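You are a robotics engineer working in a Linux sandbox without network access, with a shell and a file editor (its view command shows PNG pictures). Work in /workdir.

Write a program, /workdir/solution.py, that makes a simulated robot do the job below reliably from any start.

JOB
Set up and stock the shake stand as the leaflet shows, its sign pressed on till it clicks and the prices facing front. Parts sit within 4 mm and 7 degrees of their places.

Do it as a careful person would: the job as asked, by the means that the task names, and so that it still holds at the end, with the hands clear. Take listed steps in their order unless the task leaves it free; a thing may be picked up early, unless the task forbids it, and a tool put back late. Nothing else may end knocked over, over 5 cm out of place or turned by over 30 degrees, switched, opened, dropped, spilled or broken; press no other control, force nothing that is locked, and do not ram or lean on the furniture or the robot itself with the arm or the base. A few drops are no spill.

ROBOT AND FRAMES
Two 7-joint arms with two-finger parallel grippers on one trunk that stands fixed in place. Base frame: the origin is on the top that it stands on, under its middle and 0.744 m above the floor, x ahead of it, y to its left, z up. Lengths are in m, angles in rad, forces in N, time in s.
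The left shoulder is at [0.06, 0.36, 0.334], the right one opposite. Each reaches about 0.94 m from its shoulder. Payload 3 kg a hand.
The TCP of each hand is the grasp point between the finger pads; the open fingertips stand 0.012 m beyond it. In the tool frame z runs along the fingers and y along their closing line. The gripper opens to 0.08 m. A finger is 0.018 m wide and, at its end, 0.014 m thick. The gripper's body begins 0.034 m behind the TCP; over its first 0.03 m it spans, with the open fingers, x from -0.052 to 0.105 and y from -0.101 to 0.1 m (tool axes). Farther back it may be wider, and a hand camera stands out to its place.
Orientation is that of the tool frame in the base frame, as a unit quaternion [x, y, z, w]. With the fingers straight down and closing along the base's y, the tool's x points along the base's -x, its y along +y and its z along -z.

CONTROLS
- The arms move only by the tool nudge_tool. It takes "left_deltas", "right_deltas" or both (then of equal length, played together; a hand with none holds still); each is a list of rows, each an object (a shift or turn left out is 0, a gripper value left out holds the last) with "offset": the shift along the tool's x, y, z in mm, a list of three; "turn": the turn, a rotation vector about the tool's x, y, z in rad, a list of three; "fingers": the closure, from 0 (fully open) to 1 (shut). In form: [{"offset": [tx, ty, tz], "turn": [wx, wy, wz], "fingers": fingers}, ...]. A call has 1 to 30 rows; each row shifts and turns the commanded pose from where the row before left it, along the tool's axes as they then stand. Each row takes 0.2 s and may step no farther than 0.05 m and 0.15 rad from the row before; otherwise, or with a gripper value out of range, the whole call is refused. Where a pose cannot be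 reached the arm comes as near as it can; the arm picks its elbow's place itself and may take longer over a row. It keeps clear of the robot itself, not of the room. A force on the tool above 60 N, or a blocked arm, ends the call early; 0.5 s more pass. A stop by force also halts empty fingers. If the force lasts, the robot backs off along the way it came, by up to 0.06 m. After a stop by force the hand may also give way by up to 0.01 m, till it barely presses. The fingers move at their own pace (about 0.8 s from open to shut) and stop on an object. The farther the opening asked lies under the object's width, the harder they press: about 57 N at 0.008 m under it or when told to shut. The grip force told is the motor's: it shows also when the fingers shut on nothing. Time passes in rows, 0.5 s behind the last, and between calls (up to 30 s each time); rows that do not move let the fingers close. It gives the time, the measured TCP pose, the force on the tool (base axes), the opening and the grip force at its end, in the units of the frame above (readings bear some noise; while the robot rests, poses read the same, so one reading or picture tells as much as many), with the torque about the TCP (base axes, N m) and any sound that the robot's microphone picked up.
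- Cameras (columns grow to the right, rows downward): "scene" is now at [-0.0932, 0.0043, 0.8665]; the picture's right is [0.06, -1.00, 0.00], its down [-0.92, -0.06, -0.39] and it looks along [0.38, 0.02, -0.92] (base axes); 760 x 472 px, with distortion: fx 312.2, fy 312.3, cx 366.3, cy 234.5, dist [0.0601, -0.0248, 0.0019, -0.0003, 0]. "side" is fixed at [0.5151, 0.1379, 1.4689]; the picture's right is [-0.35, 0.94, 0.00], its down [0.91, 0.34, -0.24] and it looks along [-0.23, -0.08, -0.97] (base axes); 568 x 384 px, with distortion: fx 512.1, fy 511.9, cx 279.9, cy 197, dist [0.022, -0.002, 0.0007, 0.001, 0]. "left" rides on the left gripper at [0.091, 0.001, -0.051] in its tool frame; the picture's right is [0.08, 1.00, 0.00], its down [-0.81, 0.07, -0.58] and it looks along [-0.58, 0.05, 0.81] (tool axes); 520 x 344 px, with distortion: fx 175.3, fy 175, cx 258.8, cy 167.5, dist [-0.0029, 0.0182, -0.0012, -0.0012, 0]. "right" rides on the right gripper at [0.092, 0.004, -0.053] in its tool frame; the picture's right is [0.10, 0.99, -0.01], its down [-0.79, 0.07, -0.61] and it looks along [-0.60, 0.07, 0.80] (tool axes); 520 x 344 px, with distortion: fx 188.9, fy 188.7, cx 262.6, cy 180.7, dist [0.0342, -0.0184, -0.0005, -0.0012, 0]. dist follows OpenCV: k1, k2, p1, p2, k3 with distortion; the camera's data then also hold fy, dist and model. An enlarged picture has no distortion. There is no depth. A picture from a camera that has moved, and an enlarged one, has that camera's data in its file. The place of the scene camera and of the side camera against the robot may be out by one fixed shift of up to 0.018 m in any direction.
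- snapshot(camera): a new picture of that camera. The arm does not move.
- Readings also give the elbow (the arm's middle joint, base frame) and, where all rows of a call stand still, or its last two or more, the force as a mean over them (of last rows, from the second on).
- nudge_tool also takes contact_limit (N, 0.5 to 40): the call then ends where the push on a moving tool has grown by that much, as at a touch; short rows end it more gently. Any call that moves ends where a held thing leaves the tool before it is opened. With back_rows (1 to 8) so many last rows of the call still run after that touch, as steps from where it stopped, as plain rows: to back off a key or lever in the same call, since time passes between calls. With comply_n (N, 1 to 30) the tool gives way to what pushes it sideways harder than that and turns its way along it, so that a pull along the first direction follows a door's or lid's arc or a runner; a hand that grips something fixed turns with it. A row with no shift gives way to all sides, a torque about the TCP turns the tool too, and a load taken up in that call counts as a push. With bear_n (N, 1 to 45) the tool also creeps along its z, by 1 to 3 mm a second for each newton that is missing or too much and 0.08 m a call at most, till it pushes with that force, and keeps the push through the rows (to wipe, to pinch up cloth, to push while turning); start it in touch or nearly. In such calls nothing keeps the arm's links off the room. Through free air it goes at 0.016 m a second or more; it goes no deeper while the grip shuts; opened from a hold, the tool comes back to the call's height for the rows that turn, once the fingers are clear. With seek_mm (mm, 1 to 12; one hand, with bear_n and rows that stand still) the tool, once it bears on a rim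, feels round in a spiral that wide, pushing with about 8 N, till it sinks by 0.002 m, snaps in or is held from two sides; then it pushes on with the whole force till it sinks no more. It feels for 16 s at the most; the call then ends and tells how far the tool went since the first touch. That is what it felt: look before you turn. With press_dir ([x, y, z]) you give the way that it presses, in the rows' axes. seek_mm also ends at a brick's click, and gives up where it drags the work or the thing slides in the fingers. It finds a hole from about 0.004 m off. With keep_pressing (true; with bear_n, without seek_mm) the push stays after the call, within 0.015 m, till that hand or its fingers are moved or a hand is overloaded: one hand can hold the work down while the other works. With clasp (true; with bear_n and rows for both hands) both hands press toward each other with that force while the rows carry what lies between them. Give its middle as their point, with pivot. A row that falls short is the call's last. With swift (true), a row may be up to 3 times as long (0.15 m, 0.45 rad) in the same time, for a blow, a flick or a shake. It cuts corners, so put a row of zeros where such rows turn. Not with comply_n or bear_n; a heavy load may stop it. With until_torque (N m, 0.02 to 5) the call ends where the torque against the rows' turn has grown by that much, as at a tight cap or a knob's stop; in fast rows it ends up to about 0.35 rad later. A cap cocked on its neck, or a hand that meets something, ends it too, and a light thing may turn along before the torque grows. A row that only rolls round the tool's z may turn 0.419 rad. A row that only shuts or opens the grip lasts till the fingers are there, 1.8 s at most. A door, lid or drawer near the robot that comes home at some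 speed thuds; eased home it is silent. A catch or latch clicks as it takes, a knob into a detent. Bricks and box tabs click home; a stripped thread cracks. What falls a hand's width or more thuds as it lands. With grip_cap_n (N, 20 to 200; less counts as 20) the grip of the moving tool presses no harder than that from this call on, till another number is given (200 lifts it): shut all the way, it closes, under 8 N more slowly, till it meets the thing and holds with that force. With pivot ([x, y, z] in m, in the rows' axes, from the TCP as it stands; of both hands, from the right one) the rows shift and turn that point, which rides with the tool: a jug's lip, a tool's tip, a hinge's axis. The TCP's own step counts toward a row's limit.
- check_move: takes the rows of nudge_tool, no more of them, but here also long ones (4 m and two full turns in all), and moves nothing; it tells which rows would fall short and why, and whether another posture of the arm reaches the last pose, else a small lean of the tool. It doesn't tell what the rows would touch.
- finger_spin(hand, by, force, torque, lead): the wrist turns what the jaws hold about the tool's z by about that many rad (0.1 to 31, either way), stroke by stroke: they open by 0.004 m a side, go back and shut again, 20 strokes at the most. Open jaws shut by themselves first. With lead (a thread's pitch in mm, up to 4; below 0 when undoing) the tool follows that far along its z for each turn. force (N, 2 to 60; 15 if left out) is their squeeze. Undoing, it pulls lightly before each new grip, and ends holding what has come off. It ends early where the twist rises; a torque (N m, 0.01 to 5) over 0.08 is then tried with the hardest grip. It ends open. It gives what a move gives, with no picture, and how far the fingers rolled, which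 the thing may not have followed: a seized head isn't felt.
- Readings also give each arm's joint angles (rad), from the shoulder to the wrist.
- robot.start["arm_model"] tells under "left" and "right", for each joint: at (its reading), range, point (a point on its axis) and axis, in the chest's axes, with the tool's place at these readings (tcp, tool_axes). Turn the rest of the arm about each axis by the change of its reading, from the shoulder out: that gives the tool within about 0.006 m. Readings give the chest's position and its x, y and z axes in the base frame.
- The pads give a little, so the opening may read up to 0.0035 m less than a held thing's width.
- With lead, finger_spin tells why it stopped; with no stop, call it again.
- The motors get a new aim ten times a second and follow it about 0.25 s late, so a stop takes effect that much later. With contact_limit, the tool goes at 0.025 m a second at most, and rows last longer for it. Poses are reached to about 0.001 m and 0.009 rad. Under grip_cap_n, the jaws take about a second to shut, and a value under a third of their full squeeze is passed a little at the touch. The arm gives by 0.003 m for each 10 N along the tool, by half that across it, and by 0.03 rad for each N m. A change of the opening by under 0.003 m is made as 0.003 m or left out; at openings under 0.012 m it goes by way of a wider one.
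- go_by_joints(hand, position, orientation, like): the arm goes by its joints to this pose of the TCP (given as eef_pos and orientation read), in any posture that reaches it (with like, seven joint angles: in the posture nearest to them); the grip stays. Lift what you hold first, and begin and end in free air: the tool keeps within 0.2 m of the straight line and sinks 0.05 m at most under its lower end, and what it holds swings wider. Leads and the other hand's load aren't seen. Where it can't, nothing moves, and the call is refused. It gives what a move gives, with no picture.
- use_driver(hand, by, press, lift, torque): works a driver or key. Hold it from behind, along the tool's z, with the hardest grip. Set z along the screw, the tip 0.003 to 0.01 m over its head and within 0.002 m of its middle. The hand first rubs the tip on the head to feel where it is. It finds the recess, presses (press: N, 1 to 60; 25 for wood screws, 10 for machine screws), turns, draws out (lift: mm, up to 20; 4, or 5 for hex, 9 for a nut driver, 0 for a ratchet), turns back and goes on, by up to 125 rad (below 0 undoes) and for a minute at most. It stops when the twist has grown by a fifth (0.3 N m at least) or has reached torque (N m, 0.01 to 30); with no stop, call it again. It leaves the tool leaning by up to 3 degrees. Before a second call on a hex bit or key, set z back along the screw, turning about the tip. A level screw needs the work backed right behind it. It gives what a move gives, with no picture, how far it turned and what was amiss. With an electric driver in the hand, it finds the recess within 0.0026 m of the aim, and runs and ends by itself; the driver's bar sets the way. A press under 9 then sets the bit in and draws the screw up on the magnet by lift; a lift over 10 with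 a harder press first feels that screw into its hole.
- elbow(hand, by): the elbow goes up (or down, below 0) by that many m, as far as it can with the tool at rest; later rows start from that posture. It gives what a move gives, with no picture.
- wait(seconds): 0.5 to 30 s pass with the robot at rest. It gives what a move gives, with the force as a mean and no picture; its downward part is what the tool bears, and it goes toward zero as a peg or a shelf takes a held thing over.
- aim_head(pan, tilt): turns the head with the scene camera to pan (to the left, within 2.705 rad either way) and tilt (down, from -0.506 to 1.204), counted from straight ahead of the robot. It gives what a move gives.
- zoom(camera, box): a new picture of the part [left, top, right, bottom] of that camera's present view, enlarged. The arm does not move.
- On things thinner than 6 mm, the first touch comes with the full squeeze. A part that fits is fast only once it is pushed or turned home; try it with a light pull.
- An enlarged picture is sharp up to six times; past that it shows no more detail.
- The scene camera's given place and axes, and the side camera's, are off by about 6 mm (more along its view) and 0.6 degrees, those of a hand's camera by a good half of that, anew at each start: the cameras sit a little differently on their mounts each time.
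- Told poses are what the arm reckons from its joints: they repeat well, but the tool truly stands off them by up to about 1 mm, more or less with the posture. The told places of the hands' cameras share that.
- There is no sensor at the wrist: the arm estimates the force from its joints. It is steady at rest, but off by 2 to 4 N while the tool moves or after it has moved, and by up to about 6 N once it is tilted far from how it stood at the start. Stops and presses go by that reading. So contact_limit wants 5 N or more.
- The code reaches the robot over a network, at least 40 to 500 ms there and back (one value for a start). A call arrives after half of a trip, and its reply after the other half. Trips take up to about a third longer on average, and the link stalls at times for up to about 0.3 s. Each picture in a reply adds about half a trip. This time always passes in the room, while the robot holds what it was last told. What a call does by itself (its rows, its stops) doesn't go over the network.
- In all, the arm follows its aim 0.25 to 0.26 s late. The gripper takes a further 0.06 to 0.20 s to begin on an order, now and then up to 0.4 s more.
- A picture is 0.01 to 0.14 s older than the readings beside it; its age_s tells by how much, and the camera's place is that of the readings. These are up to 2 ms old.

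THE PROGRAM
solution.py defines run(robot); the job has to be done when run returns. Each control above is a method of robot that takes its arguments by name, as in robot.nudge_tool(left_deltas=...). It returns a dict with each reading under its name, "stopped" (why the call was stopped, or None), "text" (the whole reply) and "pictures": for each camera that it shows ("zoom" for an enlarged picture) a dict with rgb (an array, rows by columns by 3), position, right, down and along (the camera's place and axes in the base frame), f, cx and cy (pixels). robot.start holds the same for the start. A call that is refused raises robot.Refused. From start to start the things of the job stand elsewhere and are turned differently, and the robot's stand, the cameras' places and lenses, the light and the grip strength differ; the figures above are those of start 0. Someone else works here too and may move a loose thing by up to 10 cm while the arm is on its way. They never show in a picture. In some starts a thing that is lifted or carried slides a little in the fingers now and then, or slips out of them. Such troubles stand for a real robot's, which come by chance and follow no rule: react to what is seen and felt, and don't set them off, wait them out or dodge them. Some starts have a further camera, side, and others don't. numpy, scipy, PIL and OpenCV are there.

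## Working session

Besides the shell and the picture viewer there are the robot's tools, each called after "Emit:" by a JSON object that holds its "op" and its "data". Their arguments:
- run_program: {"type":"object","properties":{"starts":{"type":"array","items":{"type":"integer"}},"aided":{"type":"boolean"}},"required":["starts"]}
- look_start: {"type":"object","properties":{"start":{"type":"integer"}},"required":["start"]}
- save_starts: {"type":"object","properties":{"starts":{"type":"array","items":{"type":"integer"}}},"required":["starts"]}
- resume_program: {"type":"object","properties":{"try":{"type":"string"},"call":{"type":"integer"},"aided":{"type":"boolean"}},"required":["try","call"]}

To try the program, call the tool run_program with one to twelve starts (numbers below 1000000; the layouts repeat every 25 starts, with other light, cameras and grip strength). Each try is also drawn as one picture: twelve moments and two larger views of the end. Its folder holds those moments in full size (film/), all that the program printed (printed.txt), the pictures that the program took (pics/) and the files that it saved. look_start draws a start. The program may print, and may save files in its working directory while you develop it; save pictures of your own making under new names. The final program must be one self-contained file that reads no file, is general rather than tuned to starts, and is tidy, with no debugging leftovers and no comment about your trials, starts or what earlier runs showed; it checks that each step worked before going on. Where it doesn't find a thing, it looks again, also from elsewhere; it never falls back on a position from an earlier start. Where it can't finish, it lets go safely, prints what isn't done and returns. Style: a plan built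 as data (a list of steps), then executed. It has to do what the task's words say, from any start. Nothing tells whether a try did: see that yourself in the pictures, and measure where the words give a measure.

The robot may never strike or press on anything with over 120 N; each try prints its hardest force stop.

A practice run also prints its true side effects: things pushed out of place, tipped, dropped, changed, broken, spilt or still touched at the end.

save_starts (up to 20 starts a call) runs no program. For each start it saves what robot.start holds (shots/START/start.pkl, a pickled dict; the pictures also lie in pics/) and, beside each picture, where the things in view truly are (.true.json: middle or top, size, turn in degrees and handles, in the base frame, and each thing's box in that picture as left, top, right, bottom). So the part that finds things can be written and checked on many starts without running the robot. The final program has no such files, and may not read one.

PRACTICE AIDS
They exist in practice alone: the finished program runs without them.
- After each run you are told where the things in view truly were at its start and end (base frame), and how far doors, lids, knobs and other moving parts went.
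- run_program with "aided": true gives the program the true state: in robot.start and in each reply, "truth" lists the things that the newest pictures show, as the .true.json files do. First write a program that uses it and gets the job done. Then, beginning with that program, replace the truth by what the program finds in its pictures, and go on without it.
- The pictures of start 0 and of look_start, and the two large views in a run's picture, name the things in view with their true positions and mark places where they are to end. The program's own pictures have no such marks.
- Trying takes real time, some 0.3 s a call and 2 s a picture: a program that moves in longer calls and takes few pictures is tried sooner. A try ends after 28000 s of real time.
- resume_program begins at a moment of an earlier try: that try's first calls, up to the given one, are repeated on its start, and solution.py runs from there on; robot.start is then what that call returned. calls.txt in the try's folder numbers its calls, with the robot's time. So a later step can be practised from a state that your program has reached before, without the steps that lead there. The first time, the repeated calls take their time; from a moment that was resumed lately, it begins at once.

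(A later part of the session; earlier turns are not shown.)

```bash
cd /workdir && cat src/65_scene.py src/67_survey.py
```

```text
# ---------------------------------------------------------------------------
# What is known of the table, and looking at it
# ---------------------------------------------------------------------------

PARKED = np.array([-1.2, -0.3, 0.0, 2.1, 0.0, 1.3, 0.0])
LOOK_TILT = 0.35
OBLIQUE = (30, 65, 115, 150, -30, -65, -115, -150)
EVERYWHERE = (-2000, 2000)
WALL = box((-5, 2000), EVERYWHERE, EVERYWHERE)


def direction(azimuth, elevation):
    azimuth, elevation = np.radians([azimuth, elevation])
    return np.array([np.cos(azimuth) * np.cos(elevation), np.sin(azimuth) * np.cos(elevation), np.sin(elevation)])


def directions(azimuths, elevations, pose=np.eye(4)):
    """Ways to look from, in degrees; the azimuths count from the pose's x axis."""
    heading = np.degrees(yaw_of(pose))
    return [direction(heading + azimuth, elevation) for elevation in elevations for azimuth in azimuths]


def good_first(choices, cost):
    """Of choices that begin with their cost: those under that cost as they come, then the others, best first."""
    others = []
    for choice in choices:
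        if choice[0] < cost:
            yield choice
        else:
            others.append(choice)
    yield from sorted(others, key=lambda choice: choice[0])


class Scene:
    """The things found so far, the cameras that look at them and the arms' ways between them."""

    def __init__(self, rig):
        self.rig = rig
        self.scale, self.table = 1.0, -0.005
        self.things = []
        self.held = {}
        self.stock = {}
        self.furniture = [WALL.placed(shift(0.6))]
        self.unexplored = [box(EVERYWHERE, EVERYWHERE, (-100, 300))]
        self.mounts = {hand: np.eye(4) for hand in HANDS}
        self.viewfinders = {hand: View(hand, rig.call("snapshot", camera=hand)["pictures"][hand], np.eye(4))
                            for hand in HANDS}
        self.brackets = {hand: inverse(rig.pose(hand)) @ self.viewfinders[hand].told for hand in HANDS}

    def imagined(self, *without):
        """A copy in which the things can be moved in thought; some kinds of them may be left out."""
        scene = copy(self)
        scene.things = deepcopy([thing for thing in self.things if thing.kind not in without])
        return scene

    def every(self, kind):
        return [thing for thing in self.things if thing.kind == kind]

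    def the(self, kind):
        return self.every(kind)[0]

    def spot(self, support, place, own_turn, way_out):
        """A spot on a support, given in the mm of that thing's shape."""
        return Spot(shift(*np.multiply(place, self.scale * MM)) @ own_turn, support, way_out)

    def resting_on(self, support):
        """The things that a support carries, also by way of each other."""
        direct = [thing for thing in self.things if thing.support is support]
        return direct + [higher for thing in direct for higher in self.resting_on(thing)]

    def correct(self, thing, pose):
        """Takes a thing to be at another pose, with all that it carries."""
        change = pose @ inverse(thing.pose)
        for part in [thing, *self.resting_on(thing)]:
            part.pose = change @ part.pose
        for hand, (part, grip) in self.held.items():
            if part is thing:
                self.held[hand] = part, replace(grip, pose=inverse(pose) @ self.rig.pose(hand))

    def follow_hands(self):
        for hand, (part, grip) in self.held.items():
            part.pose = self.rig.pose(hand) @ inverse(grip.pose)

    def points(self, *things):
        self.follow_hands()
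        return np.concatenate([solid.points(0.04) for thing in things for solid in thing.solids(self.scale)])

    def solids(self, without=()):
        self.follow_hands()
        return [solid for thing in self.things if thing not in without for solid in thing.solids(self.scale)]

    def room(self):
        """The table, the furniture, and whatever may stand to the left and right of the job's things."""
        ys = self.points(*self.things)[:, 1] / MM if self.things else np.array(EVERYWHERE)
        sides = (max(ys.max(), 250) + 130, 3000), (-3000, min(ys.min(), -350) - 130)
        return [box(EVERYWHERE, EVERYWHERE, (-100, self.table / MM)), *self.furniture, *self.unexplored,
                *[box((100, 2000), side, (0, 220)) for side in sides]]

    def space(self, hand, other_joints=None):
        part, grip = self.held.get(hand, (None, None))
        load = part.solids(self.scale, inverse(grip.pose)) if part else ()
        return Space(self.rig, hand, self.room() + self.solids([part]), load, other_joints)

    def is_at(self, hand, joints):
        return np.abs(self.rig.joints(hand) - joints).max() < 0.05

    def travel(self, hand, joints):
        """Takes an arm to a posture by a free way. If it strays, a new way is sought; if it sticks, it backs out."""
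        for _ in range(4):
            space, start = self.space(hand), self.rig.joints(hand)
            route = [] if self.is_at(hand, joints) else space.path(start, joints)
            if route is not None and all(self.rig.swing(hand, posture) for posture in route[1:]):
                return
            here, back = (self.rig.pose(hand) @ shift(z=z) for z in (0, -0.04))
            if self.is_at(hand, start) and space.hand_gap(back)[0] > min(space.hand_gap(here)[0], TRAVEL_GAP):
                self.rig.glide(hand, back, contact_limit=12)
        raise NoWay(f"the {hand} arm has no free way")

    def clear_for(self, hand):
        """Parks the other arm, unless it holds something."""
        if other_hand(hand) not in self.held:
            self.travel(other_hand(hand), PARKED)

    def covers(self, camera):
        """The parts of the robot that may stand in a camera's way."""
        solids = trunk_solids(self.rig.arms.values())
        for hand, arm in self.rig.arms.items():
            parts = HAND_SOLIDS + finger_solids(self.rig.opening(hand))
            if hand != camera:
                parts = parts + CAMERA_SOLIDS
            solids += [part.grown(2 * MM).placed(self.rig.pose(hand)) for part in parts]
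            balls = zip(Arm.balls(arm.frames(self.rig.joints(hand)))[0], LINK_BALLS)
            solids += [Solid(shift(*middle), np.full(3, ball[4] * MM), True) for middle, ball in balls
                       if hand != camera or ball[0] < 5]
        return solids

    def picture(self, hand, points=None, margin=0.012):
        """A new view from a hand's camera: the whole picture, or one enlarged to the points."""
        if points is None:
            picture = self.rig.call("snapshot", camera=hand)["pictures"][hand]
        else:
            finder = self.viewfinders[hand]
            finder.pose = self.rig.pose(hand) @ self.brackets[hand] @ self.mounts[hand]
            pixels = finder.project(points)
            pad = margin * finder.focal[0] / np.linalg.norm(points - finder.eye, axis=1).mean()
            low, high = np.clip([pixels.min(axis=0) - pad, pixels.max(axis=0) + pad], 0, finder.size)
            half = finder.size / 2 * np.clip(((high - low) / finder.size).max(), 1 / 6, 1)
            middle = np.clip((low + high) / 2, half, finder.size - half)
            corners = np.concatenate([middle - half, middle + half]).tolist()
            picture = self.rig.call("zoom", camera=hand, box=corners)["pictures"]["zoom"]
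        return View(hand, picture, self.mounts[hand], self.covers(hand))

    def viewpoints(self, hand, points, ways, distance, hiding=(), rolls=8):
        """Postures from which the hand's camera sees the points: (cost, joints, camera pose), best first."""
        other = other_hand(hand)
        space, found = self.space(hand, None if other in self.held else PARKED), []
        middle = (points.min(axis=0) + points.max(axis=0)) / 2
        holder = [solid.placed(self.rig.pose(other)) for solid in HAND_SOLIDS + CAMERA_SOLIDS if other in self.held]
        in_the_way = Obstacles([*hiding, *holder, *trunk_solids(self.rig.arms.values())])
        for way in ways:
            hidden = in_the_way.hide(middle + distance * way - 0.015 * UP, points, 0.5 * MM).mean()
            if hidden > 0.8:
                continue
            eye = (shift(*middle) @ turn(z=np.arctan2(way[1], way[0])) @ turn(y=np.arccos(way[2]))
                   @ shift(z=distance) @ FINGERS_DOWN)
            for roll in np.linspace(0, 2 * np.pi, rolls, endpoint=False):
                tool = eye @ turn(z=roll) @ turn(y=LOOK_TILT) @ shift(*-self.brackets[hand][:3, 3])
                if space.hand_gap(tool)[0] > TRAVEL_GAP:
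                    cost, joints = space.best_posture([tool], self.rig.joints(hand), space.postures(tool))
                    if joints is not None:
                        found.append((cost + 6 * hidden, joints, tool @ self.brackets[hand]))
        return sorted(found, key=lambda viewpoint: viewpoint[0])

    def stand_at(self, hand, joints):
        """Brings an arm to rest in a posture, with the other out of its way and empty fingers out of the view."""
        self.clear_for(hand)
        if hand not in self.held and self.rig.opening(hand) < 0.07:
            self.rig.set_opening(hand, FULL_OPENING)
        if not self.is_at(hand, joints):
            self.travel(hand, joints)
            self.rig.call("wait", seconds=0.5)

    def view_from(self, hand, joints, points=None, margin=0.012):
        self.stand_at(hand, joints)
        return self.picture(hand, points, margin)

    def look_at(self, points, ways, distance=0.25, hiding=(), margin=0.012):
        """Takes a free hand's camera to where it sees the points from one of the ways."""
        hands = sorted((hand for hand in HANDS if hand not in self.held), key=lambda hand: (
            np.linalg.norm(points.mean(axis=0) - self.rig.arms[hand].shoulder) + 0.2 * self.is_at(hand, PARKED)))
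        choices = ((cost + 4 * farther, hand, joints) for farther, hand in itertools.product((0.0, 0.1, 0.2), hands)
                   for cost, joints, _ in self.viewpoints(hand, points, ways, distance + farther, hiding)[:2])
        for _, hand, joints in good_first(choices, 3.5):
            with suppress(NoWay):
                return self.view_from(hand, joints, points, margin)
        raise NoWay("the cameras find no place to look from")

    def measure(self, thing, views, spreads, least=0.6, firmness=0.3):
        """Fits a thing's pose to the views; tells whether it is there. Only the base is fitted without its load."""
        load = [thing] if thing.kind == "base" else [thing, *self.resting_on(thing)]
        solids = self.solids(load)
        found = fit(views, assembly(load, self.scale), thing.pose, self.scale, spreads, solids)
        there = found.share >= least and found.firmness >= firmness
        if there:
            self.correct(thing, found.pose)
        return there


# ---------------------------------------------------------------------------
# Finding the things of the job, and reading the leaflet
# ---------------------------------------------------------------------------

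POSTS = (("right", 0.28, -0.45), ("right", 0.32, -0.12), ("left", 0.28, 0.4), ("left", 0.32, 0.08))
POST_SHIFTS = ((0.0, 0.0), (0.07, -0.09), (-0.06, 0.09))

# The slots of the rack: what stands in each, where, and how it is turned.
SIGN_SLOT = 5
RACK_SLOTS = (("panel", 0, 55, 0), ("sign", 0, SIGN_SLOT, 0), ("divider", -135, 0, 90), ("divider", 135, 0, 90),
              ("ticket", -75, -55, 0), ("ticket", 0, -55, 0), ("ticket", 75, -55, 0))
OUT_OF_RACK = ((0, 0, 15),)

# How loosely each kind of part stands where it was last seen or put.
PLAY = {"panel": spread(1.2, 0.8, 0.3, 2, 0, 0.3), "sign": spread(1.2, 0.5, 0.3, 0.2, 0, 0.2),
        "divider": spread(1.2, 0.7, 0.3, 0.4, 0, 0.4), "ticket": spread(1.2, 0.9, 0.3, 0.2, 0, 1),
        "bottle": spread(3, 3, 0.2), "base": spread(1, 1, yaw=0.4), "rack": spread(1.5, 1.5, yaw=0.5, size=0.003)}
UNSEEN = shift(0.3, 0, -1)
PRICE_FIELD = MM * grid(np.linspace(-18, 18, 37), [0], np.linspace(15, 37, 12)).reshape(37, 12, 3)


def likest(colours, wanted):
    """Pairs each colour with one of the wanted ones, so that they agree best in all; gives the indices."""
    differences = (np.array(colours)[:, None] - np.array(wanted)) @ (np.eye(3) - 0.2)
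    return linear_sum_assignment((differences ** 2).sum(axis=2))[1]


class Survey:
    """Looks over the whole table from above and finds things in those views."""

    def __init__(self, scene):
        self.scene = scene
        self.views = []
        self.size_spread = 0.05
        self.leaflet = None
        self.lane_colours = []

    def look_over(self, dx, dy):
        for hand, x, y in POSTS:
            viewpoints = self.scene.viewpoints(hand, np.array([[x + dx, y + dy, 0]]), [UP], 0.52, rolls=1)
            for _, joints, _ in viewpoints:
                with suppress(NoWay):
                    self.views.append(self.scene.view_from(hand, joints))

    def seek(self, name, finder, *arguments):
        """Runs a finder on the views, and on more views from elsewhere for as long as it fails."""
        for number, post_shift in enumerate(POST_SHIFTS):
            if number or not self.views:
                self.look_over(*post_shift)
            with suppress(NoWay):
                if finder(*arguments):
                    return
        raise Missing(f"cannot find {name}")

    def hunt(self, kind, count, without=(), area=WORK_AREA):
        scene = self.scene
        for view in self.views:
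            view.pose = view.told @ scene.mounts[view.camera]
        known = [solid.grown(4 * MM) for solid in scene.solids(without)]
        return hunt(self.views, kind, scene.table, scene.scale, known + scene.furniture[1:], count, area)

    def find_leaflet(self):
        """Finds the leaflet and the wall behind it, and marks where other things seem to stand."""
        scene, shape = self.scene, SHAPES["leaflet"]
        del scene.furniture[1:]
        likeness, pose, size = self.hunt("leaflet", 3)[0]
        found = fit(self.views, shape, pose, size, spread(8, 8, 3, 0, 0, 2, 0.04))
        if likeness < 0.42 or found.share < 0.65:
            return False
        self.leaflet = moved(found.pose, found.scale, np.zeros(7)) @ SHEET
        easel = shape.solids[0].placed(found.pose, found.scale).grown(5 * MM)
        scene.furniture = [WALL.placed(self.wall_behind(found.pose[:3, 3], easel)), easel]
        scene.unexplored = [box((-160, 160), (-80, 80), (0, 170)).placed(self.hunt("rack", 2)[0][1])]
        scene.unexplored += [drum(30, (0, 135)).placed(pose) for _, pose, _ in self.hunt("bottle", 14)]
        return True

    def wall_behind(self, place, easel):
        """The pose of the wall's foot: the clearest line on the table close behind the leaflet's place."""
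        xs, ys, steps = np.arange(-0.1, 0.35, 0.004), np.arange(-0.7, 1.2, 0.02), 0
        ground = place + grid(xs, ys, [0]).reshape(len(xs), len(ys), 3)
        for view in self.views:
            shades = np.log(cv2.GaussianBlur(view.colours(ground), (3, 3), 0) + 8)
            shown = view.shows(ground.reshape(-1, 3), [easel]).reshape(ground.shape[:2])
            steps += np.minimum(np.linalg.norm(shades[4:] - shades[:-4], axis=2), 0.6) * shown[4:] * shown[:-4]
        lines = itertools.product(np.arange(0.1, 0.135, 0.004), np.arange(-0.14, 0.141, 0.005))
        behind, slant = max(lines, key=lambda line: steps[np.searchsorted(xs[2:], line[0] - line[1] * ys),
                                                          np.arange(len(ys))].sum())
        return shift(*place) @ shift(behind) @ turn(z=slant)

    def find_support(self, support):
        """Finds the base or the rack with all that it carries, for the first time or near where it last stood."""
        seen, load = support.pose is not UNSEEN, [support, *self.scene.resting_on(support)]
        area = support.pose[:2, 3:] + [-0.15, 0.15] if seen else WORK_AREA
        return ((seen and self.locate(support, support.pose))
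                or any(self.locate(support, pose) for _, pose, _ in self.hunt(support.kind, 2, load, area)))

    def locate(self, support, pose):
        """Looks whether a support stands close to a pose, either way round, and measures it there."""
        scene = self.scene
        load = [support, *scene.resting_on(support)]
        shape, hiding = assembly(load, scene.scale), scene.solids(load)
        points = apply(pose, np.concatenate([shape.edges[:, 0], apply(HALF_TURN, shape.edges[:, 0])]))
        view = scene.look_at(points, directions(range(0, 360, 60), [75]), 0.35, hiding, 0.03)
        fits = [self.fit_support(view, shape, start, hiding) for start in (pose, pose @ HALF_TURN)]
        fits += [self.fit_support(view, shape, found.pose @ HALF_TURN, hiding) for found in fits]
        best = max(fits, key=lambda found: found.share)
        if best.share < 0.68 or best.firmness < 0.55:
            return False
        scene.correct(support, shift(*best.pose[:2, 3], scene.table) @ turn(z=yaw_of(best.pose)))
        for panel in set(load) & set(scene.every("panel")):
            scene.measure(panel, [view], PLAY["panel"])
        return True

    def fit_support(self, view, shape, pose, hiding):
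        found, size = Fit(pose, self.scene.scale), self.size_spread
        for spreads in (spread(10, 8, yaw=3, size=size), spread(2, 2, 0, 8 * size, 8 * size, 1, size / 3)):
            found = fit([view], shape, found.pose, found.scale, spreads, hiding)
        return found

    def unlike_views(self, hand, thing):
        """Views of a thing from near and far, each from a side and at a slant unlike the others."""
        scene, used = self.scene, []
        points, hiding = scene.points(thing), scene.solids([thing]) + scene.unexplored

        def merit(viewpoint):
            cost, _, camera = viewpoint
            return min((0.5 * gap_between(camera, other)[1] + 2 * np.linalg.norm(camera[2, :3] - other[2, :3])
                        + np.linalg.norm(camera[:3, 2] - other[:3, 2]) for other in used), default=0) - 0.25 * cost

        for distance, count in ((0.21, 3), (0.36, 5)):
            viewpoints = scene.viewpoints(hand, points, directions(range(0, 360, 60), (50, 68)), distance, hiding)
            viewpoints = viewpoints[:max(6, sum(cost < 1.6 for cost, _, _ in viewpoints))]
            while viewpoints and len(used) < count:
                viewpoints.sort(key=merit)
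                _, joints, camera = viewpoints.pop()
                with suppress(NoWay):
                    view = scene.view_from(hand, joints, points)
                    used.append(camera)
                    yield view

    def calibrate(self):
        """Learns the cameras' mounts, the table's height and the parts' size from views of the base."""
        scene, matches = self.scene, []
        base = scene.the("base")
        for hand in sorted(HANDS, key=lambda name: scene.is_at(name, PARKED)):
            fits = [self.fit_support(view, base.shape, base.pose, scene.unexplored)
                    for view in self.unlike_views(hand, base)]
            fits = [found for found in fits if found.share > 0.7]
            if len(fits) < 3:
                raise Trouble(f"the {hand} camera cannot make out the base")
            matches += [found.matches[0] for found in fits]
        base.pose, scene.scale, scene.mounts = calibrate(matches, base.pose, scene.scale, scene.mounts)
        scene.table, self.size_spread = base.pose[2, 3], 0.004

    def find_base(self):
        self.scene.things = [Thing("base", UNSEEN)]
        self.seek("the base", self.find_support, self.scene.the("base"))

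    def find_rack(self):
        scene, rack = self.scene, Thing("rack", UNSEEN)
        scene.things = [scene.the("base"), rack]
        for kind, x, y, yaw in RACK_SLOTS:
            spot = scene.spot(rack, (x, y, RACK_FLOOR), turn(z=np.radians(yaw)), OUT_OF_RACK)
            scene.things.append(Thing(kind, spot.pose, spot))
        self.seek("the rack", self.find_support, rack)

    def find_bottles(self):
        """Finds all the bottles that are not in the stand, and their flavours."""
        scene, shape, found = self.scene, SHAPES["bottle"], []
        loose = [bottle for bottle in scene.every("bottle") if bottle.spot and not bottle.support]
        flavours = [bottle.flavour for bottle in loose] if scene.every("bottle") else list(scene.stock.values())
        hiding = scene.solids(loose)
        for likeness, pose, _ in self.hunt("bottle", len(flavours) + 6, loose):
            bottle = fit(self.views, shape, pose, scene.scale, spread(4, 4, 0.5), hiding)
            if bottle.share > 0.62 and all(gap_between(bottle.pose, other)[0] > 0.04 for _, other in found):
                found.append((likeness + bottle.share, bottle.pose))
                hiding += Thing("bottle", bottle.pose).solids(scene.scale)
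        if len(found) < len(flavours):
            return False
        poses = [pose for _, pose in sorted(found, key=lambda place: -place[0])[:len(flavours)]]
        bottles = [Thing("bottle", pose, Spot(pose)) for pose in poses]
        scene.things = [thing for thing in scene.things if thing not in loose] + bottles
        scene.unexplored = []
        if bottles:
            self.name_flavours(bottles, [self.cap_colour(bottle) for bottle in bottles], flavours)
        return True

    def cap_colour(self, bottle):
        points = apply(bottle.pose, ring(9, 124)[:, 0] * self.scene.scale)
        seen = [(log_colour(view, points, self.scene.solids([bottle])), bare_table(view)) for view in self.views]
        return np.median([cap - table for cap, table in seen if cap is not None] or [np.zeros(3)], axis=0)

    def name_flavours(self, parts, colours, flavours):
        for part, index in zip(parts, likest(colours, [self.lane_colours[flavour] for flavour in flavours])):
            part.flavour = flavours[index]

    def read_leaflet(self):
        """Reads from the drawing which flavour goes where; a flavour is the number of the lane that it heads."""
        scene, sheet = self.scene, self.leaflet
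        size = np.linalg.norm(sheet[:3, 0])
        pose, drawing = sheet @ np.diag([1 / size] * 3 + [1]), Shape([], rectangle(*DRAWING, 0, 4), 0)
        for elevations in ((55, 65), (80,), (45,)):
            view = scene.look_at(apply(sheet, drawing.edges[:, 0]), directions((-125, -90, -55), elevations, pose),
                                 0.28, scene.solids(), 0.03)
            found = fit([view], drawing, pose, size, spread(6, 6, yaw=1, size=0.01), scene.solids())
            page = moved(found.pose, found.scale, np.zeros(7))
            caps = {(row, lane): log_colour(view, apply(page @ shift(x * MM, y * MM), ring(3, 0)[:, 0]), scene.solids())
                    for row, y in DRAWN_ROWS.items() for lane, x in enumerate(DRAWN_LANES)}
            if found.share > 0.6 and all(colour is not None for colour in caps.values()):
                self.lane_colours = [caps["front", lane] for lane in range(len(LANES))]
                scene.stock = {place: int(likest([colour], self.lane_colours)[0]) for place, colour in caps.items()}
                return
        raise Trouble("cannot read the leaflet's drawing")

    def read_tickets(self):
        """Learns each ticket's flavour, and turns its frame so that the price is on its front."""
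        scene, colours = self.scene, {}
        tickets = scene.every("ticket")
        faces = np.concatenate([apply(ticket.pose, scene.scale * PRICE_FIELD[::6, ::3]) for ticket in tickets])
        for azimuths, elevations in (((-90, -70, -110), (35, 50, 62)), ((-60, -120), (40, 55)), ((-90,), (25, 68))):
            ways = directions([*azimuths, *np.negative(azimuths)], elevations, tickets[0].pose)
            with suppress(NoWay):
                hand = scene.look_at(faces.reshape(-1, 3), ways, 0.22, scene.solids(tickets)).camera
                for ticket in tickets:
                    if colours.get(ticket) is None:
                        colours[ticket] = self.read_ticket(ticket, scene.picture(hand, scene.points(ticket)))
                if all(colour is not None for colour in colours.values()):
                    return self.name_flavours(tickets, list(colours.values()), range(len(LANES)))
        raise Missing("cannot read all the tickets")

    def read_ticket(self, ticket, view):
        """The colour of the face that the view shows, or None. A blank face is the ticket's back."""
        scene = self.scene
        if not scene.measure(ticket, [view], PLAY["ticket"]):
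            return None
        side = np.sign(apply(inverse(ticket.pose), view.eye)[1])
        face = apply(ticket.pose @ shift(y=2 * MM * side), scene.scale * PRICE_FIELD)
        if view.shows(face.reshape(-1, 3), scene.solids([ticket])).mean() < 0.9:
            return None
        colours = cv2.GaussianBlur(view.colours(face), (3, 3), 0) + 8
        shades = np.log(colours.mean(axis=2))
        if (np.abs(shades[2:] - shades[:-2]).mean() > 0.04) == (side > 0):
            ticket.pose = ticket.pose @ HALF_TURN
            ticket.spot = replace(ticket.spot, offset=ticket.spot.offset @ HALF_TURN)
        return np.log(np.median(colours, axis=(0, 1)))

    def look_again(self):
        """Finds the base, the rack and the loose bottles anew."""
        self.views = []
        if self.scene.every("bottle"):
            for kind in ("base", "rack"):
                self.seek(f"the {kind}", self.find_support, self.scene.the(kind))
            self.seek("the bottles", self.find_bottles)
```

```bash
cd /workdir && cat src/70_grasps.py src/75_stand.py src/40_views.py; cat dev/x2.py dev/ld.py
```

```text
# ---------------------------------------------------------------------------
# Choosing how to take a part from where it is to where it goes
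# ---------------------------------------------------------------------------

HAND_GAP = 0.0025
STRADDLE = 0.04


@dataclass
class Grip:
    """The tool's pose in the part's frame, the width that it holds, and the openings to take and to let go."""
    pose: np.ndarray
    width: float
    opening: float
    release: float
    cost: float


@dataclass
class Hold:
    """A family of grips from above, in mm and degrees.

    It has the width held, the spare opening to take and to let go, the pads' depths under the top
    and their places on it, the hand's turns about the upright and its tilts about the closing line.
    """
    kind: str
    width: float
    spare: tuple
    depths: tuple
    xs: tuple = (0,)
    ys: tuple = (0,)
    turns: tuple = (0,)
    tilts: range = range(-50, 51, 10)
    cost_of_offset: float = 0.0


HOLDS = (Hold("base", 5.2, (17, 17), (18,), (-91.3, 91.3), (0, -30, 30), (90, -90), range(-40, 41, 20)),
         Hold("base", 21, (17, 17), (18,), (0, -35, 35, -70, 70), (68.2,), (0, 180), range(-40, 41, 20)),
         Hold("panel", 3, (20, 24), (22, 13), (0, -25, 25, -60, 60), cost_of_offset=1 / 30),
         Hold("sign", 4, (20, 24), (22, 13), (0, -25, 25, -50, 50, -75, 75), cost_of_offset=1 / 30),
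         Hold("divider", 3, (17, 11), (22, 13), (0, -20, 20, -40, 40), cost_of_offset=1 / 80),
         Hold("ticket", 46, (10, 4), (13, 6), turns=(90, -90), tilts=range(-70, 71, 5)),
         Hold("bottle", 34, (22, 8), (7,)))


@cache
def grips_of(kind, scale):
    """The ways to hold a part, best first."""
    own, grips = Obstacles(Thing(kind, np.eye(4)).solids(scale)), []
    for hold in (hold for hold in HOLDS if hold.kind == kind):
        for depth, x, y, about, tilt in itertools.product(hold.depths, hold.xs, hold.ys, hold.turns, hold.tilts):
            place = (np.array([x, y, SHAPES[kind].height]) * scale - depth * UP) * MM
            pose = (shift(*place) @ turn(z=np.radians(about)) @ FINGERS_DOWN @ turn(y=np.radians(tilt))
                    @ shift(z=-0.007 if kind == "ticket" else -0.003))
            if (own.distance(apply(pose, HAND_BALLS[:, :3])) - HAND_BALLS[:, 3]).min() > HAND_GAP:
                cost = (tilt / 45) ** 2 + abs(x) * hold.cost_of_offset + (hold.depths[0] - depth) / 10
                grips.append(Grip(pose, *(hold.width * scale + np.array([0, *hold.spare])) * MM, cost))
    return sorted(grips, key=lambda grip: grip.cost)


@dataclass
class Approach:
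    """A way in to a part's pose: the part's turn, offsets from there outward, and the posture at the outer end."""
    cost: float = np.inf
    turn: np.ndarray = None
    offsets: np.ndarray = None
    joints: np.ndarray = None

    def __bool__(self):
        return self.joints is not None


def best_approach(space, spot, turns, grip, opening, near=None, least_gap=HAND_GAP):
    """The best way to a spot over the part's like turns: from straight above, else slanting toward the shoulder.

    While the fingers straddle the part, the way does not slant along their closing line.
    """
    best, corners = Approach(), spot.corners
    inner = np.concatenate([np.linspace(a, b, 3, endpoint=False) for a, b in zip([np.zeros(3), *corners], corners)])
    outward = unit((spot.pose[:3, 3] - space.arm.shoulder) * [1, 1, 0])
    rises = np.arange(0, 0.18, 0.015)
    straddling = np.minimum(rises, max(STRADDLE - corners[-1, 2], 0))
    for own_turn in turns:
        tool = spot.pose @ own_turn @ grip.pose
        if space.finger_gap(tool[None], opening)[0] < least_gap or not len(joints := space.postures(tool)):
            continue
        aside = np.outer(rises, outward) - np.outer(straddling, outward @ tool[:3, 1] * tool[:3, 1])
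        for slant in (0.0, 0.7, 1.6):
            offsets = np.concatenate([inner, corners[-1] + np.outer(rises, UP) + slant * aside])
            poses = np.array([shift(*offset) @ tool for offset in offsets])
            loaded = space.hand_gap(poses)
            top = np.argmax((loaded > TRAVEL_GAP) & (offsets[:, 2] >= max(corners[-1, 2], 0.055)))
            gap = space.finger_gap(poses[:top + 1], opening).min()
            if not top or gap < least_gap or (slant and loaded[len(inner):top + 1].min() < 0):
                continue
            cost, outer = space.best_posture(poses[[*range(0, top, 3), top]], near, joints)
            cost += max(0.0, 1 - gap / 0.008) + 0.2 * slant
            if cost < best.cost:
                best = Approach(cost, own_turn, np.array([*corners, *offsets[len(inner) + 1:top + 1]]), outer)
            if cost < 1.5 or top == len(inner):
                break
    return best


@dataclass
class Move:
    """One hand's way to take a part and to set it on a spot."""
    cost: float = np.inf
    hand: str = None
    part: Thing = None
    grip: Grip = None
    taking: Approach = None
    spot: Spot = None

    def __bool__(self):
        return self.hand is not None


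def working_space(scene, hand, part, grip):
    """The room for handling a part with the other arm parked. Fingers may brush a ticket, which gives way."""
    solids = scene.room() + scene.solids(scene.every("ticket") if part.kind == "ticket" else [part])
    return Space(scene.rig, hand, solids, part.solids(scene.scale, inverse(grip.pose)), PARKED)


def within_reach(scene, part, spot, cost):
    """Whether a hand can hold a part on a spot at less than that cost."""
    return any(best_approach(working_space(scene, hand, part, grip), spot, part.shape.symmetries(), grip,
                             grip.release).cost < cost - grip.cost
               for grip in grips_of(part.kind, scene.scale) if grip.cost < cost for hand in HANDS)


def best_move(scene, part, source, spot, most=np.inf):
    """The best move of a part from one spot to another. A move like one that was tried before counts as harder."""
    best, turns = Move(most), part.shape.symmetries()
    for grip, hand in itertools.product(grips_of(part.kind, scene.scale), HANDS):
        if grip.cost + 1.0 > best.cost:
            break
        space = working_space(scene, hand, part, grip)
        doubt = 1.5 ** sum(hand == used and gap_between(grip.pose, pose)[1] < 0.3 for used, pose in part.tried)
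        setting = best_approach(space, spot, turns, grip, grip.release)
        if grip.cost + doubt * setting.cost < best.cost:
            taking = best_approach(space, source, turns, grip, grip.opening, setting.joints)
            if (cost := grip.cost + doubt * (setting.cost + taking.cost)) < best.cost:
                best = Move(cost, hand, part, grip, taking, spot)
    return best


def as_it_stands(part):
    """The spot that a part is on, at the very pose that it has."""
    spot = part.spot or Spot(part.pose)
    return replace(spot, offset=spot.offset @ inverse(spot.pose) @ part.pose)


def best_drag(scene, part, step):
    """The best move that drags a part by a step. Held near the line that its middle follows, it turns least."""
    best = Move(12)
    for grip, hand in itertools.product(grips_of(part.kind, scene.scale), HANDS):
        cost = grip.cost + (np.cross(step @ part.pose[:3, :3], grip.pose[:3, 3])[2] / 0.002) ** 2
        if cost + 1.0 > best.cost:
            continue
        space = Space(scene.rig, hand, scene.room() + scene.solids([part]), (), PARKED)
        if taking := best_approach(space, Spot(part.pose), part.shape.symmetries(), grip, grip.opening):
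            move = Move(cost + taking.cost, hand, part, grip, taking, Spot(shift(*step) @ part.pose))
            poses = drag_poses(move)
            move.cost += space.best_posture(poses, None, taking.joints[None])[0]
            if move.cost < best.cost and space.finger_gap(poses, grip.opening).min() > HAND_GAP:
                best = move
    if not best:
        raise NoWay(f"no hand can drag the {part.stack[0].kind}")
    return best


def drag_poses(move):
    """The tool's poses on its way down to a part, along the table with it and up again."""
    step, offsets = (move.spot.pose - move.part.pose)[:3, 3], move.taking.offsets
    tool = move.part.pose @ move.taking.turn @ move.grip.pose
    return np.array([shift(*offset) @ tool for offset in (*offsets[::-1], *np.linspace(0, step, 7), *offsets + step)])


def resting_spots(scene, part, keep_clear=()):
    """Free spots where a part can be set down, to be taken again in another way: in the rack, then on the table."""
    slots = [(x, y, yaw) for kind, x, y, yaw in RACK_SLOTS if kind == part.kind]
    if part.kind == "ticket":
        slots = itertools.product((-66, 0, 66), [SIGN_SLOT], (0, 180))
    others = [other.pose for other in scene.every(part.kind) if other is not part]
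    for x, y, yaw in slots:
        spot = scene.spot(scene.the("rack"), (x, y, RACK_FLOOR), turn(z=np.radians(yaw)), OUT_OF_RACK)
        if all(gap_between(spot.pose, pose)[0] > 0.03 for pose in others):
            yield spot
    places = grid(np.linspace(0.16, 0.54, 20), np.linspace(-0.38, 0.3, 35), [scene.table])
    room = np.minimum.reduce([Obstacles(scene.furniture + scene.solids([part])).distance(places),
                              scene.rig.trunk.distance(places) - 0.05,
                              *[Obstacles(keep_clear).distance(places + z * UP) + 0.02 for z in (0, 0.06, 0.12)]])
    while part.kind in ("bottle", "ticket") and room.max() > 0.065:
        place = places[np.argmax(np.minimum(room, 0.11) - 0.05 * np.linalg.norm(places - part.pose[:3, 3], axis=1))]
        room[np.linalg.norm(places - place, axis=1) < 0.12] = 0
        for quarters in range(4 if part.kind == "ticket" else 1):
            yield Spot(shift(*place) @ turn(z=quarters * np.pi / 2))


def next_move(scene, parts, spot):
    """The best move that brings one of the parts to the spot, or else to where it can be taken there from."""
    best = min((best_move(scene, part, as_it_stands(part), spot) for part in parts), key=lambda move: move.cost)
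    for part in parts if best.cost > 8 else ():
        for rest in resting_spots(scene, part):
            if best_move(scene, part, rest, spot, min(best.cost - 3, 6)):
                if move := best_move(scene, part, as_it_stands(part), rest, best.cost - 3):
                    return move
    if not best:
        raise NoWay(f"no hand can take the {parts[0].kind} to its place")
    return best


# ---------------------------------------------------------------------------
# The places in the stand
# ---------------------------------------------------------------------------

QUARTER_TURN = turn(z=np.pi / 2)


@dataclass(eq=False)
class Seat:
    """A part's place in the stand: on what, where (mm), the way out, its cap in the drawing and how it is turned.

    The part is let go at the release pose, counted from its place.
    """
    name: str
    kind: str
    support: str
    place: tuple
    way_out: tuple
    drawn: tuple = None
    turn: np.ndarray = field(default_factory=shift)
    release: np.ndarray = field(default_factory=shift)

    def spot(self, scene):
        return scene.spot(scene.the(self.support), self.place, self.turn @ self.release, self.way_out)

    def parts(self, scene):
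        """The part that is in this seat, or else the loose ones that are meant for it."""
        parts = scene.every(self.kind)
        return ([part for part in parts if part.seat == self.name]
                or [part for part in parts if not part.seat and part.flavour == scene.stock.get(self.drawn)])

    def settle(self, scene, part):
        """Takes a part to sit in this seat."""
        part.spot = scene.spot(scene.the(self.support), self.place, self.turn, self.way_out)
        part.pose, part.seat = part.spot.pose, self.name


def stand_seats():
    """The parts' places, in the order of the leaflet."""
    sides = ("left", "middle", "right")
    seats = [Seat("back panel", "panel", "base", (0, PANEL_SLOT, FLOOR), ((0, 0, 38),)),
             Seat("sign", "sign", "panel", (0, 0, 150 - CLIP_DEPTH), ((0, 0, 14), (0, 0, 34), (0, -28, 70)))]
    seats += [Seat(f"{side} divider", "divider", "base", (x, TRAY_MIDDLE, FLOOR),
                   ((0, 0, 38), (0, 0, 52), (0, -28, 92)), turn=QUARTER_TURN)
              for side, x in (("left", -30), ("right", 30))]
    seats += [Seat(f"{row} {sides[lane]} bottle", "bottle", "base", (x, y, FLOOR),
                   ((0, 0, 38), (0, -24, 82)), (row, lane))
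              for row, y in ROWS.items() for lane, x in enumerate(LANES)]
    seats += [Seat(f"{sides[1 + out]} ticket", "ticket", "base", (LANES[1 + out], TICKET_SLOT, FLOOR),
                   ((0, 0, 13), (3.5 * out, 0, 15), (3.5 * out, 0, 24), (3.5 * out, -12, 64)), ("front", 1 + out),
                   release=shift(0.3 * MM * out, 0, (1 + 1.5 * abs(out)) * MM) @ turn(y=0.045 * out))
              for out in (0, -1, 1)]
    return seats


def miss_of(scene, part):
    """How far a seated part's middle is from its place, and how far the part is turned from it."""
    middle = shift(z=part.shape.height / 2 * scene.scale * MM)
    return gap_between(part.spot.ideal @ middle, part.pose @ middle)


# ---------------------------------------------------------------------------
# Pictures, and edges in them
# ---------------------------------------------------------------------------

class View:
    """A picture with its camera. The mount is the camera's true pose against the told one."""

    def __init__(self, camera, picture, mount, covers=()):
        self.camera, self.rgb, self.covers = camera, picture["rgb"], list(covers)
        self.told = shift(*picture["position"])
        axes = np.array([picture["right"], picture["down"], picture["along"]]).T
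        self.told[:3, :3] = Rotation.from_matrix(axes).as_matrix()
        self.pose = self.told @ mount
        self.focal = np.array([picture["f"], picture.get("fy", picture["f"])])
        self.centre = np.array([picture["cx"], picture["cy"]])
        self.lens = np.array(picture.get("dist", np.zeros(5)), float)
        self.size = np.array(self.rgb.shape[1::-1])
        self.image = self.rgb.astype(np.float32)

    @cached_property
    def grain(self):
        """The contrast that the picture shows where there is no edge."""
        slopes = ndimage.gaussian_filter(self.image, (2.5, 0.8, 0), order=(0, 1, 0))
        return 0.1 + np.percentile(np.sqrt((slopes ** 2).mean(axis=2)), 40)

    @property
    def eye(self):
        return self.pose[:3, 3]

    def pixels(self, local):
        """Pixels of points given in the camera's frame."""
        x, y = (local[..., k] / np.maximum(local[..., 2], 1e-3) for k in (0, 1))
        k1, k2, p1, p2, _ = self.lens
        square = np.minimum(x * x + y * y, ((self.size / 1.8 / self.focal) ** 2).sum())
        radial = 1 + k1 * square + k2 * square ** 2
        bent = (x * radial + 2 * p1 * x * y + p2 * (square + 2 * x * x),
                y * radial + 2 * p2 * x * y + p1 * (square + 2 * y * y))
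        return np.stack(bent, axis=-1) * self.focal + self.centre

    def project(self, points):
        return self.pixels(apply(inverse(self.pose), points))

    def rays(self, pixels):
        matrix = np.array([[self.focal[0], 0, self.centre[0]], [0, self.focal[1], self.centre[1]], [0, 0, 1]])
        flat = cv2.undistortPoints(np.array(pixels, float).reshape(-1, 1, 2), matrix, self.lens)[:, 0]
        return np.c_[flat, np.ones(len(flat))] @ self.pose[:3, :3].T

    def frames(self, points, border=2):
        """Which points fall within the picture."""
        local = apply(inverse(self.pose), points)
        pixels = self.pixels(local)
        return (local[..., 2] > 0.01) & ((pixels >= border) & (pixels <= self.size - 1 - border)).all(axis=-1)

    def shows(self, points, solids=(), depth=0.0):
        """Which points are within the picture and hidden neither by the robot nor by the solids."""
        return self.frames(points) & ~Obstacles([*self.covers, *solids]).hide(self.eye, points, depth)

    def sample(self, pixels, image=None):
        """Colours at an array of pixels with two or more axes before the last."""
        grid = pixels.reshape(len(pixels), -1, 2).astype(np.float32)
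        colours = cv2.remap(self.image if image is None else image, grid, None, cv2.INTER_LINEAR,
                            borderMode=cv2.BORDER_REPLICATE)
        return colours.reshape(pixels.shape[:-1] + colours.shape[2:])

    def colours(self, points):
        return self.sample(self.project(points))


PIECE = 7.0


def outline(*corners, closed=False, piece=PIECE):
    """Cuts a polyline (mm) into short pieces, each given by its two ends (m)."""
    corners = np.array(corners + corners[:1] if closed else corners, float)
    pieces = []
    for a, b in zip(corners, corners[1:]):
        stops = np.linspace(a, b, max(1, round(np.linalg.norm(b - a) / piece)) + 1)
        pieces += zip(stops, stops[1:])
    return np.array(pieces) * MM


def rectangle(xs, ys, z, piece=PIECE):
    corners = (xs[0], ys[0], z), (xs[1], ys[0], z), (xs[1], ys[1], z), (xs[0], ys[1], z)
    return outline(*corners, closed=True, piece=piece)


class EdgeScan:
    """The contrast in a view across pieces of edge, in steps up to a reach (m) to both sides."""

    def __init__(self, view, pieces, reach):
        ends = view.project(pieces)
        along = ends[:, 1] - ends[:, 0]
        across = unit(along[:, ::-1] * [1, -1])
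        pixel = apply(inverse(view.pose), pieces.mean(axis=1))[:, 2] / view.focal[0]
        self.step = np.maximum(pixel, 0.2 * MM)
        stride = (self.step / pixel)[:, None]
        self.middles, self.normals = view.project(pieces.mean(axis=1)), across / stride
        self.span = int(np.ceil(reach / self.step.min())) + 3
        steps = np.arange(-self.span, self.span + 1)
        grid = (self.middles[:, None, None] + steps[:, None, None] * (across * stride)[:, None, None]
                + np.linspace(-0.42, 0.42, 9)[:, None] * along[:, None, None])
        profile = view.sample(grid).mean(axis=2)
        self.slopes = ndimage.gaussian_filter1d(profile, 0.8, axis=1, order=1, mode="nearest")
        self.contrast = np.sqrt((self.slopes ** 2).mean(axis=2))
        self.contrast[~((grid[:, :, 4] >= 1) & (grid[:, :, 4] <= view.size - 2)).all(axis=2)] = 0
        before, here, after = self.contrast[:, :-2], self.contrast[:, 1:-1], self.contrast[:, 2:]
        peak = (here > before) & (here >= after) & (here > 2.5 * view.grain) & (before > 0) & (after > 0)
        self.offsets = steps[1:-1] + 0.5 * peak * (before - after) / np.minimum(before - 2 * here + after, -1e-6)
        self.strength = peak * here ** 2 / (here ** 2 + (5 * view.grain) ** 2)

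    def nearest(self, offsets, width):
        """For each piece, the likeliest edge near its offset (steps), and that edge's weight."""
        away = np.abs(self.offsets - offsets[:, None]) / np.maximum(width / self.step, 0.5)[:, None]
        best = np.arange(len(away)), (self.strength * np.exp(-0.5 * away ** 2)).argmax(axis=1)
        return self.offsets[best], self.strength[best] * (away[best] < 2.5)

    def score(self, offsets, width):
        """How well the pieces lie on edges when they are displaced by offsets (tries, pieces)."""
        blur = max(width / np.median(self.step), 0.8)
        steps = np.arange(-int(3 * blur), int(3 * blur) + 1)
        ridge = ndimage.grey_dilation(self.strength, structure=-0.25 * (steps[None] / blur) ** 2)
        columns = np.clip(np.rint(offsets).astype(int) + self.span - 1, 0, ridge.shape[1] - 1)
        return ridge[np.arange(len(ridge)), columns].sum(axis=-1)
def run(robot):
    job,plan=Job(robot),make_plan();sc,rig=job.scene,job.rig
    rng=np.random.default_rng(int(robot.start['pictures']['left']['rgb'].sum()))
    for step in plan[:9]: carry_out(job,step)
    def drop(part):
        try:
            m=best_move(sc,part,as_it_stands(part),as_it_stands(part))
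            job.handler.take(m);h=m.hand;d=rng.normal(size=2)*rng.choice([0.008,0.03,0.05])
            to=shift(*d,rng.uniform(0,0.06))@rig.pose(h)@turn(*rng.normal(size=3)*[.12,.12,.3])
            if part.kind=='bottle': rig.call('wait',seconds=1);print('F',rig.force(h))
            if sc.space(h).hand_gap(to)[0]>0.01: rig.glide(h,to)
            sc.follow_hands();rig.set_opening(h,0.08);del sc.held[h];at=part.pose[:3,3]*[1,1,0];sc.things.remove(part)
            sc.unexplored=[box((-150,150),(-150,150),(0,130)).placed(shift(*at))];rig.glide(h,shift(z=0.05)@rig.pose(h))
            pts=at+grid([-.15,0,.15],[-.15,0,.15],[0.02]);ns=[]
            for az in ((0,-30,30),(120,90,150),(-120,-90,-150)):
                with suppress(NoWay): ns.append(sc.look_at(pts,directions(az,(55,68)),0.33,sc.solids(),0).n)
            sc.unexplored=[];T=[t for t in DEV['truth'] if KIND.get(t['name'])==part.kind and 'size' in t]
            log('DROPPED',repr(dict(kind=part.kind,flavour=part.flavour,at=rnd(at,3),views=ns,truth=[(t['centre'],t['yaw'],t['tilt']) for t in T])))
        except Exception as e: log('FAILED',part.kind,traceback.format_exc()[-300:]);sc.held.clear()
    r=rng.random()
    if r<0.5: drop(sc.the('sign'))
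    else: carry_out(job,plan[9])
    for part in sc.every('divider')+sc.every('ticket')+sc.every('bottle')[:3]: drop(part)
exec(open('/workdir/dev/off.py').read())
from PIL import Image
from mont import mont
def rnd(a,k=1): return np.round(np.asarray(a,float),k).tolist()
def last(): return sorted(glob.glob('/workdir/runs/*'))[-1]
def ldv(run,n):
    if isinstance(run,int): run=glob.glob('/workdir/runs/%03d_*'%run)[0]
    d=pickle.load(open('%s/p%03d.pkl'%(run,n),'rb'));v=View.__new__(View);v.__dict__.update(d['view'])
    v.covers=[Solid(**s) for s in v.covers];v.image=v.rgb.astype(np.float32);v.d=d;v.things=[Thing(**t) for t in d['things']]
    return v
def draw(v,items,k=2,solids=(),gain=None):
    a=v.rgb*(gain or 230/np.percentile(v.rgb,99));im=cv2.resize(np.clip(a,0,255).astype(np.uint8),None,fx=k,fy=k,interpolation=cv2.INTER_CUBIC)
    for shape,pose,s in items:
        P=moved(pose,s,np.zeros(7));e=apply(P,shape.edges_seen_from(apply(np.linalg.inv(P),v.eye)))
        ok=v.shows(e.mean(1),[x.placed(pose,s) for x in shape.solids]+list(solids),0.0003)
        for (p,q),o in zip((v.project(e)+0.5)*k-0.5,ok):
            if o: m=p+(q-p)*0.5;cv2.line(im,tuple((p*16).astype(int).tolist()),tuple((m*16).astype(int).tolist()),(255,0,0),1,cv2.LINE_AA,4)
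    cv2.putText(im,str(v.__dict__.get('n','')),(3,14),0,0.5,(0,255,255))
    return Image.fromarray(im)
def recal(V,P0,s):
    M=[]
    for v in V:
        f=Fit(P0,s)
        for sp in(spread(7,7,yaw=3,size=0.05),spread(2,2,0,.4,.4,1,0.015)): f=fit([v],SHAPES['base'],f.pose,f.scale,sp)
        M+=f.matches
    return calibrate(M,P0,s,{h:np.eye(4) for h in HANDS})
def rundir(run,start): return '/workdir/runs/%03d_start%d'%(run,start)
def ldstate(run,start,title):
    f=Fake(0);rig=Rig(f)
    for h in HANDS: rig.readings[h+'_joint angles']=PARKED
    class U(pickle.Unpickler):
        def persistent_load(s,n): return rig if n=='RIG' else globals()[n]
    for p in sorted(glob.glob(rundir(run,start)+'/state*.pkl')):
        t,j=U(open(p,'rb')).load()
        if title in t: return j
def P(p): return rnd(p[:2,3]/MM,0),round(np.degrees(yaw_of(p)))
def plan_view(sc,extra=(),k=600):
    im=np.full((int(0.85*k),int(1.4*k),3),255,np.uint8);px=lambda p:np.int32(np.c_[(0.75-p[:,1])*k,(0.75-p[:,0])*k])
    for S,c in((trunk_solids(sc.rig.arms.values()),(150,150,150)),(sc.furniture[1:],(0,150,0)),(sc.solids(),(0,0,200)),(extra,(255,0,0))):
        for s in S:
            p=s.points();cv2.polylines(im,[cv2.convexHull(px(p[p[:,2]>-0.02]))],True,c,1,cv2.LINE_AA)
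    return Image.fromarray(im)
```

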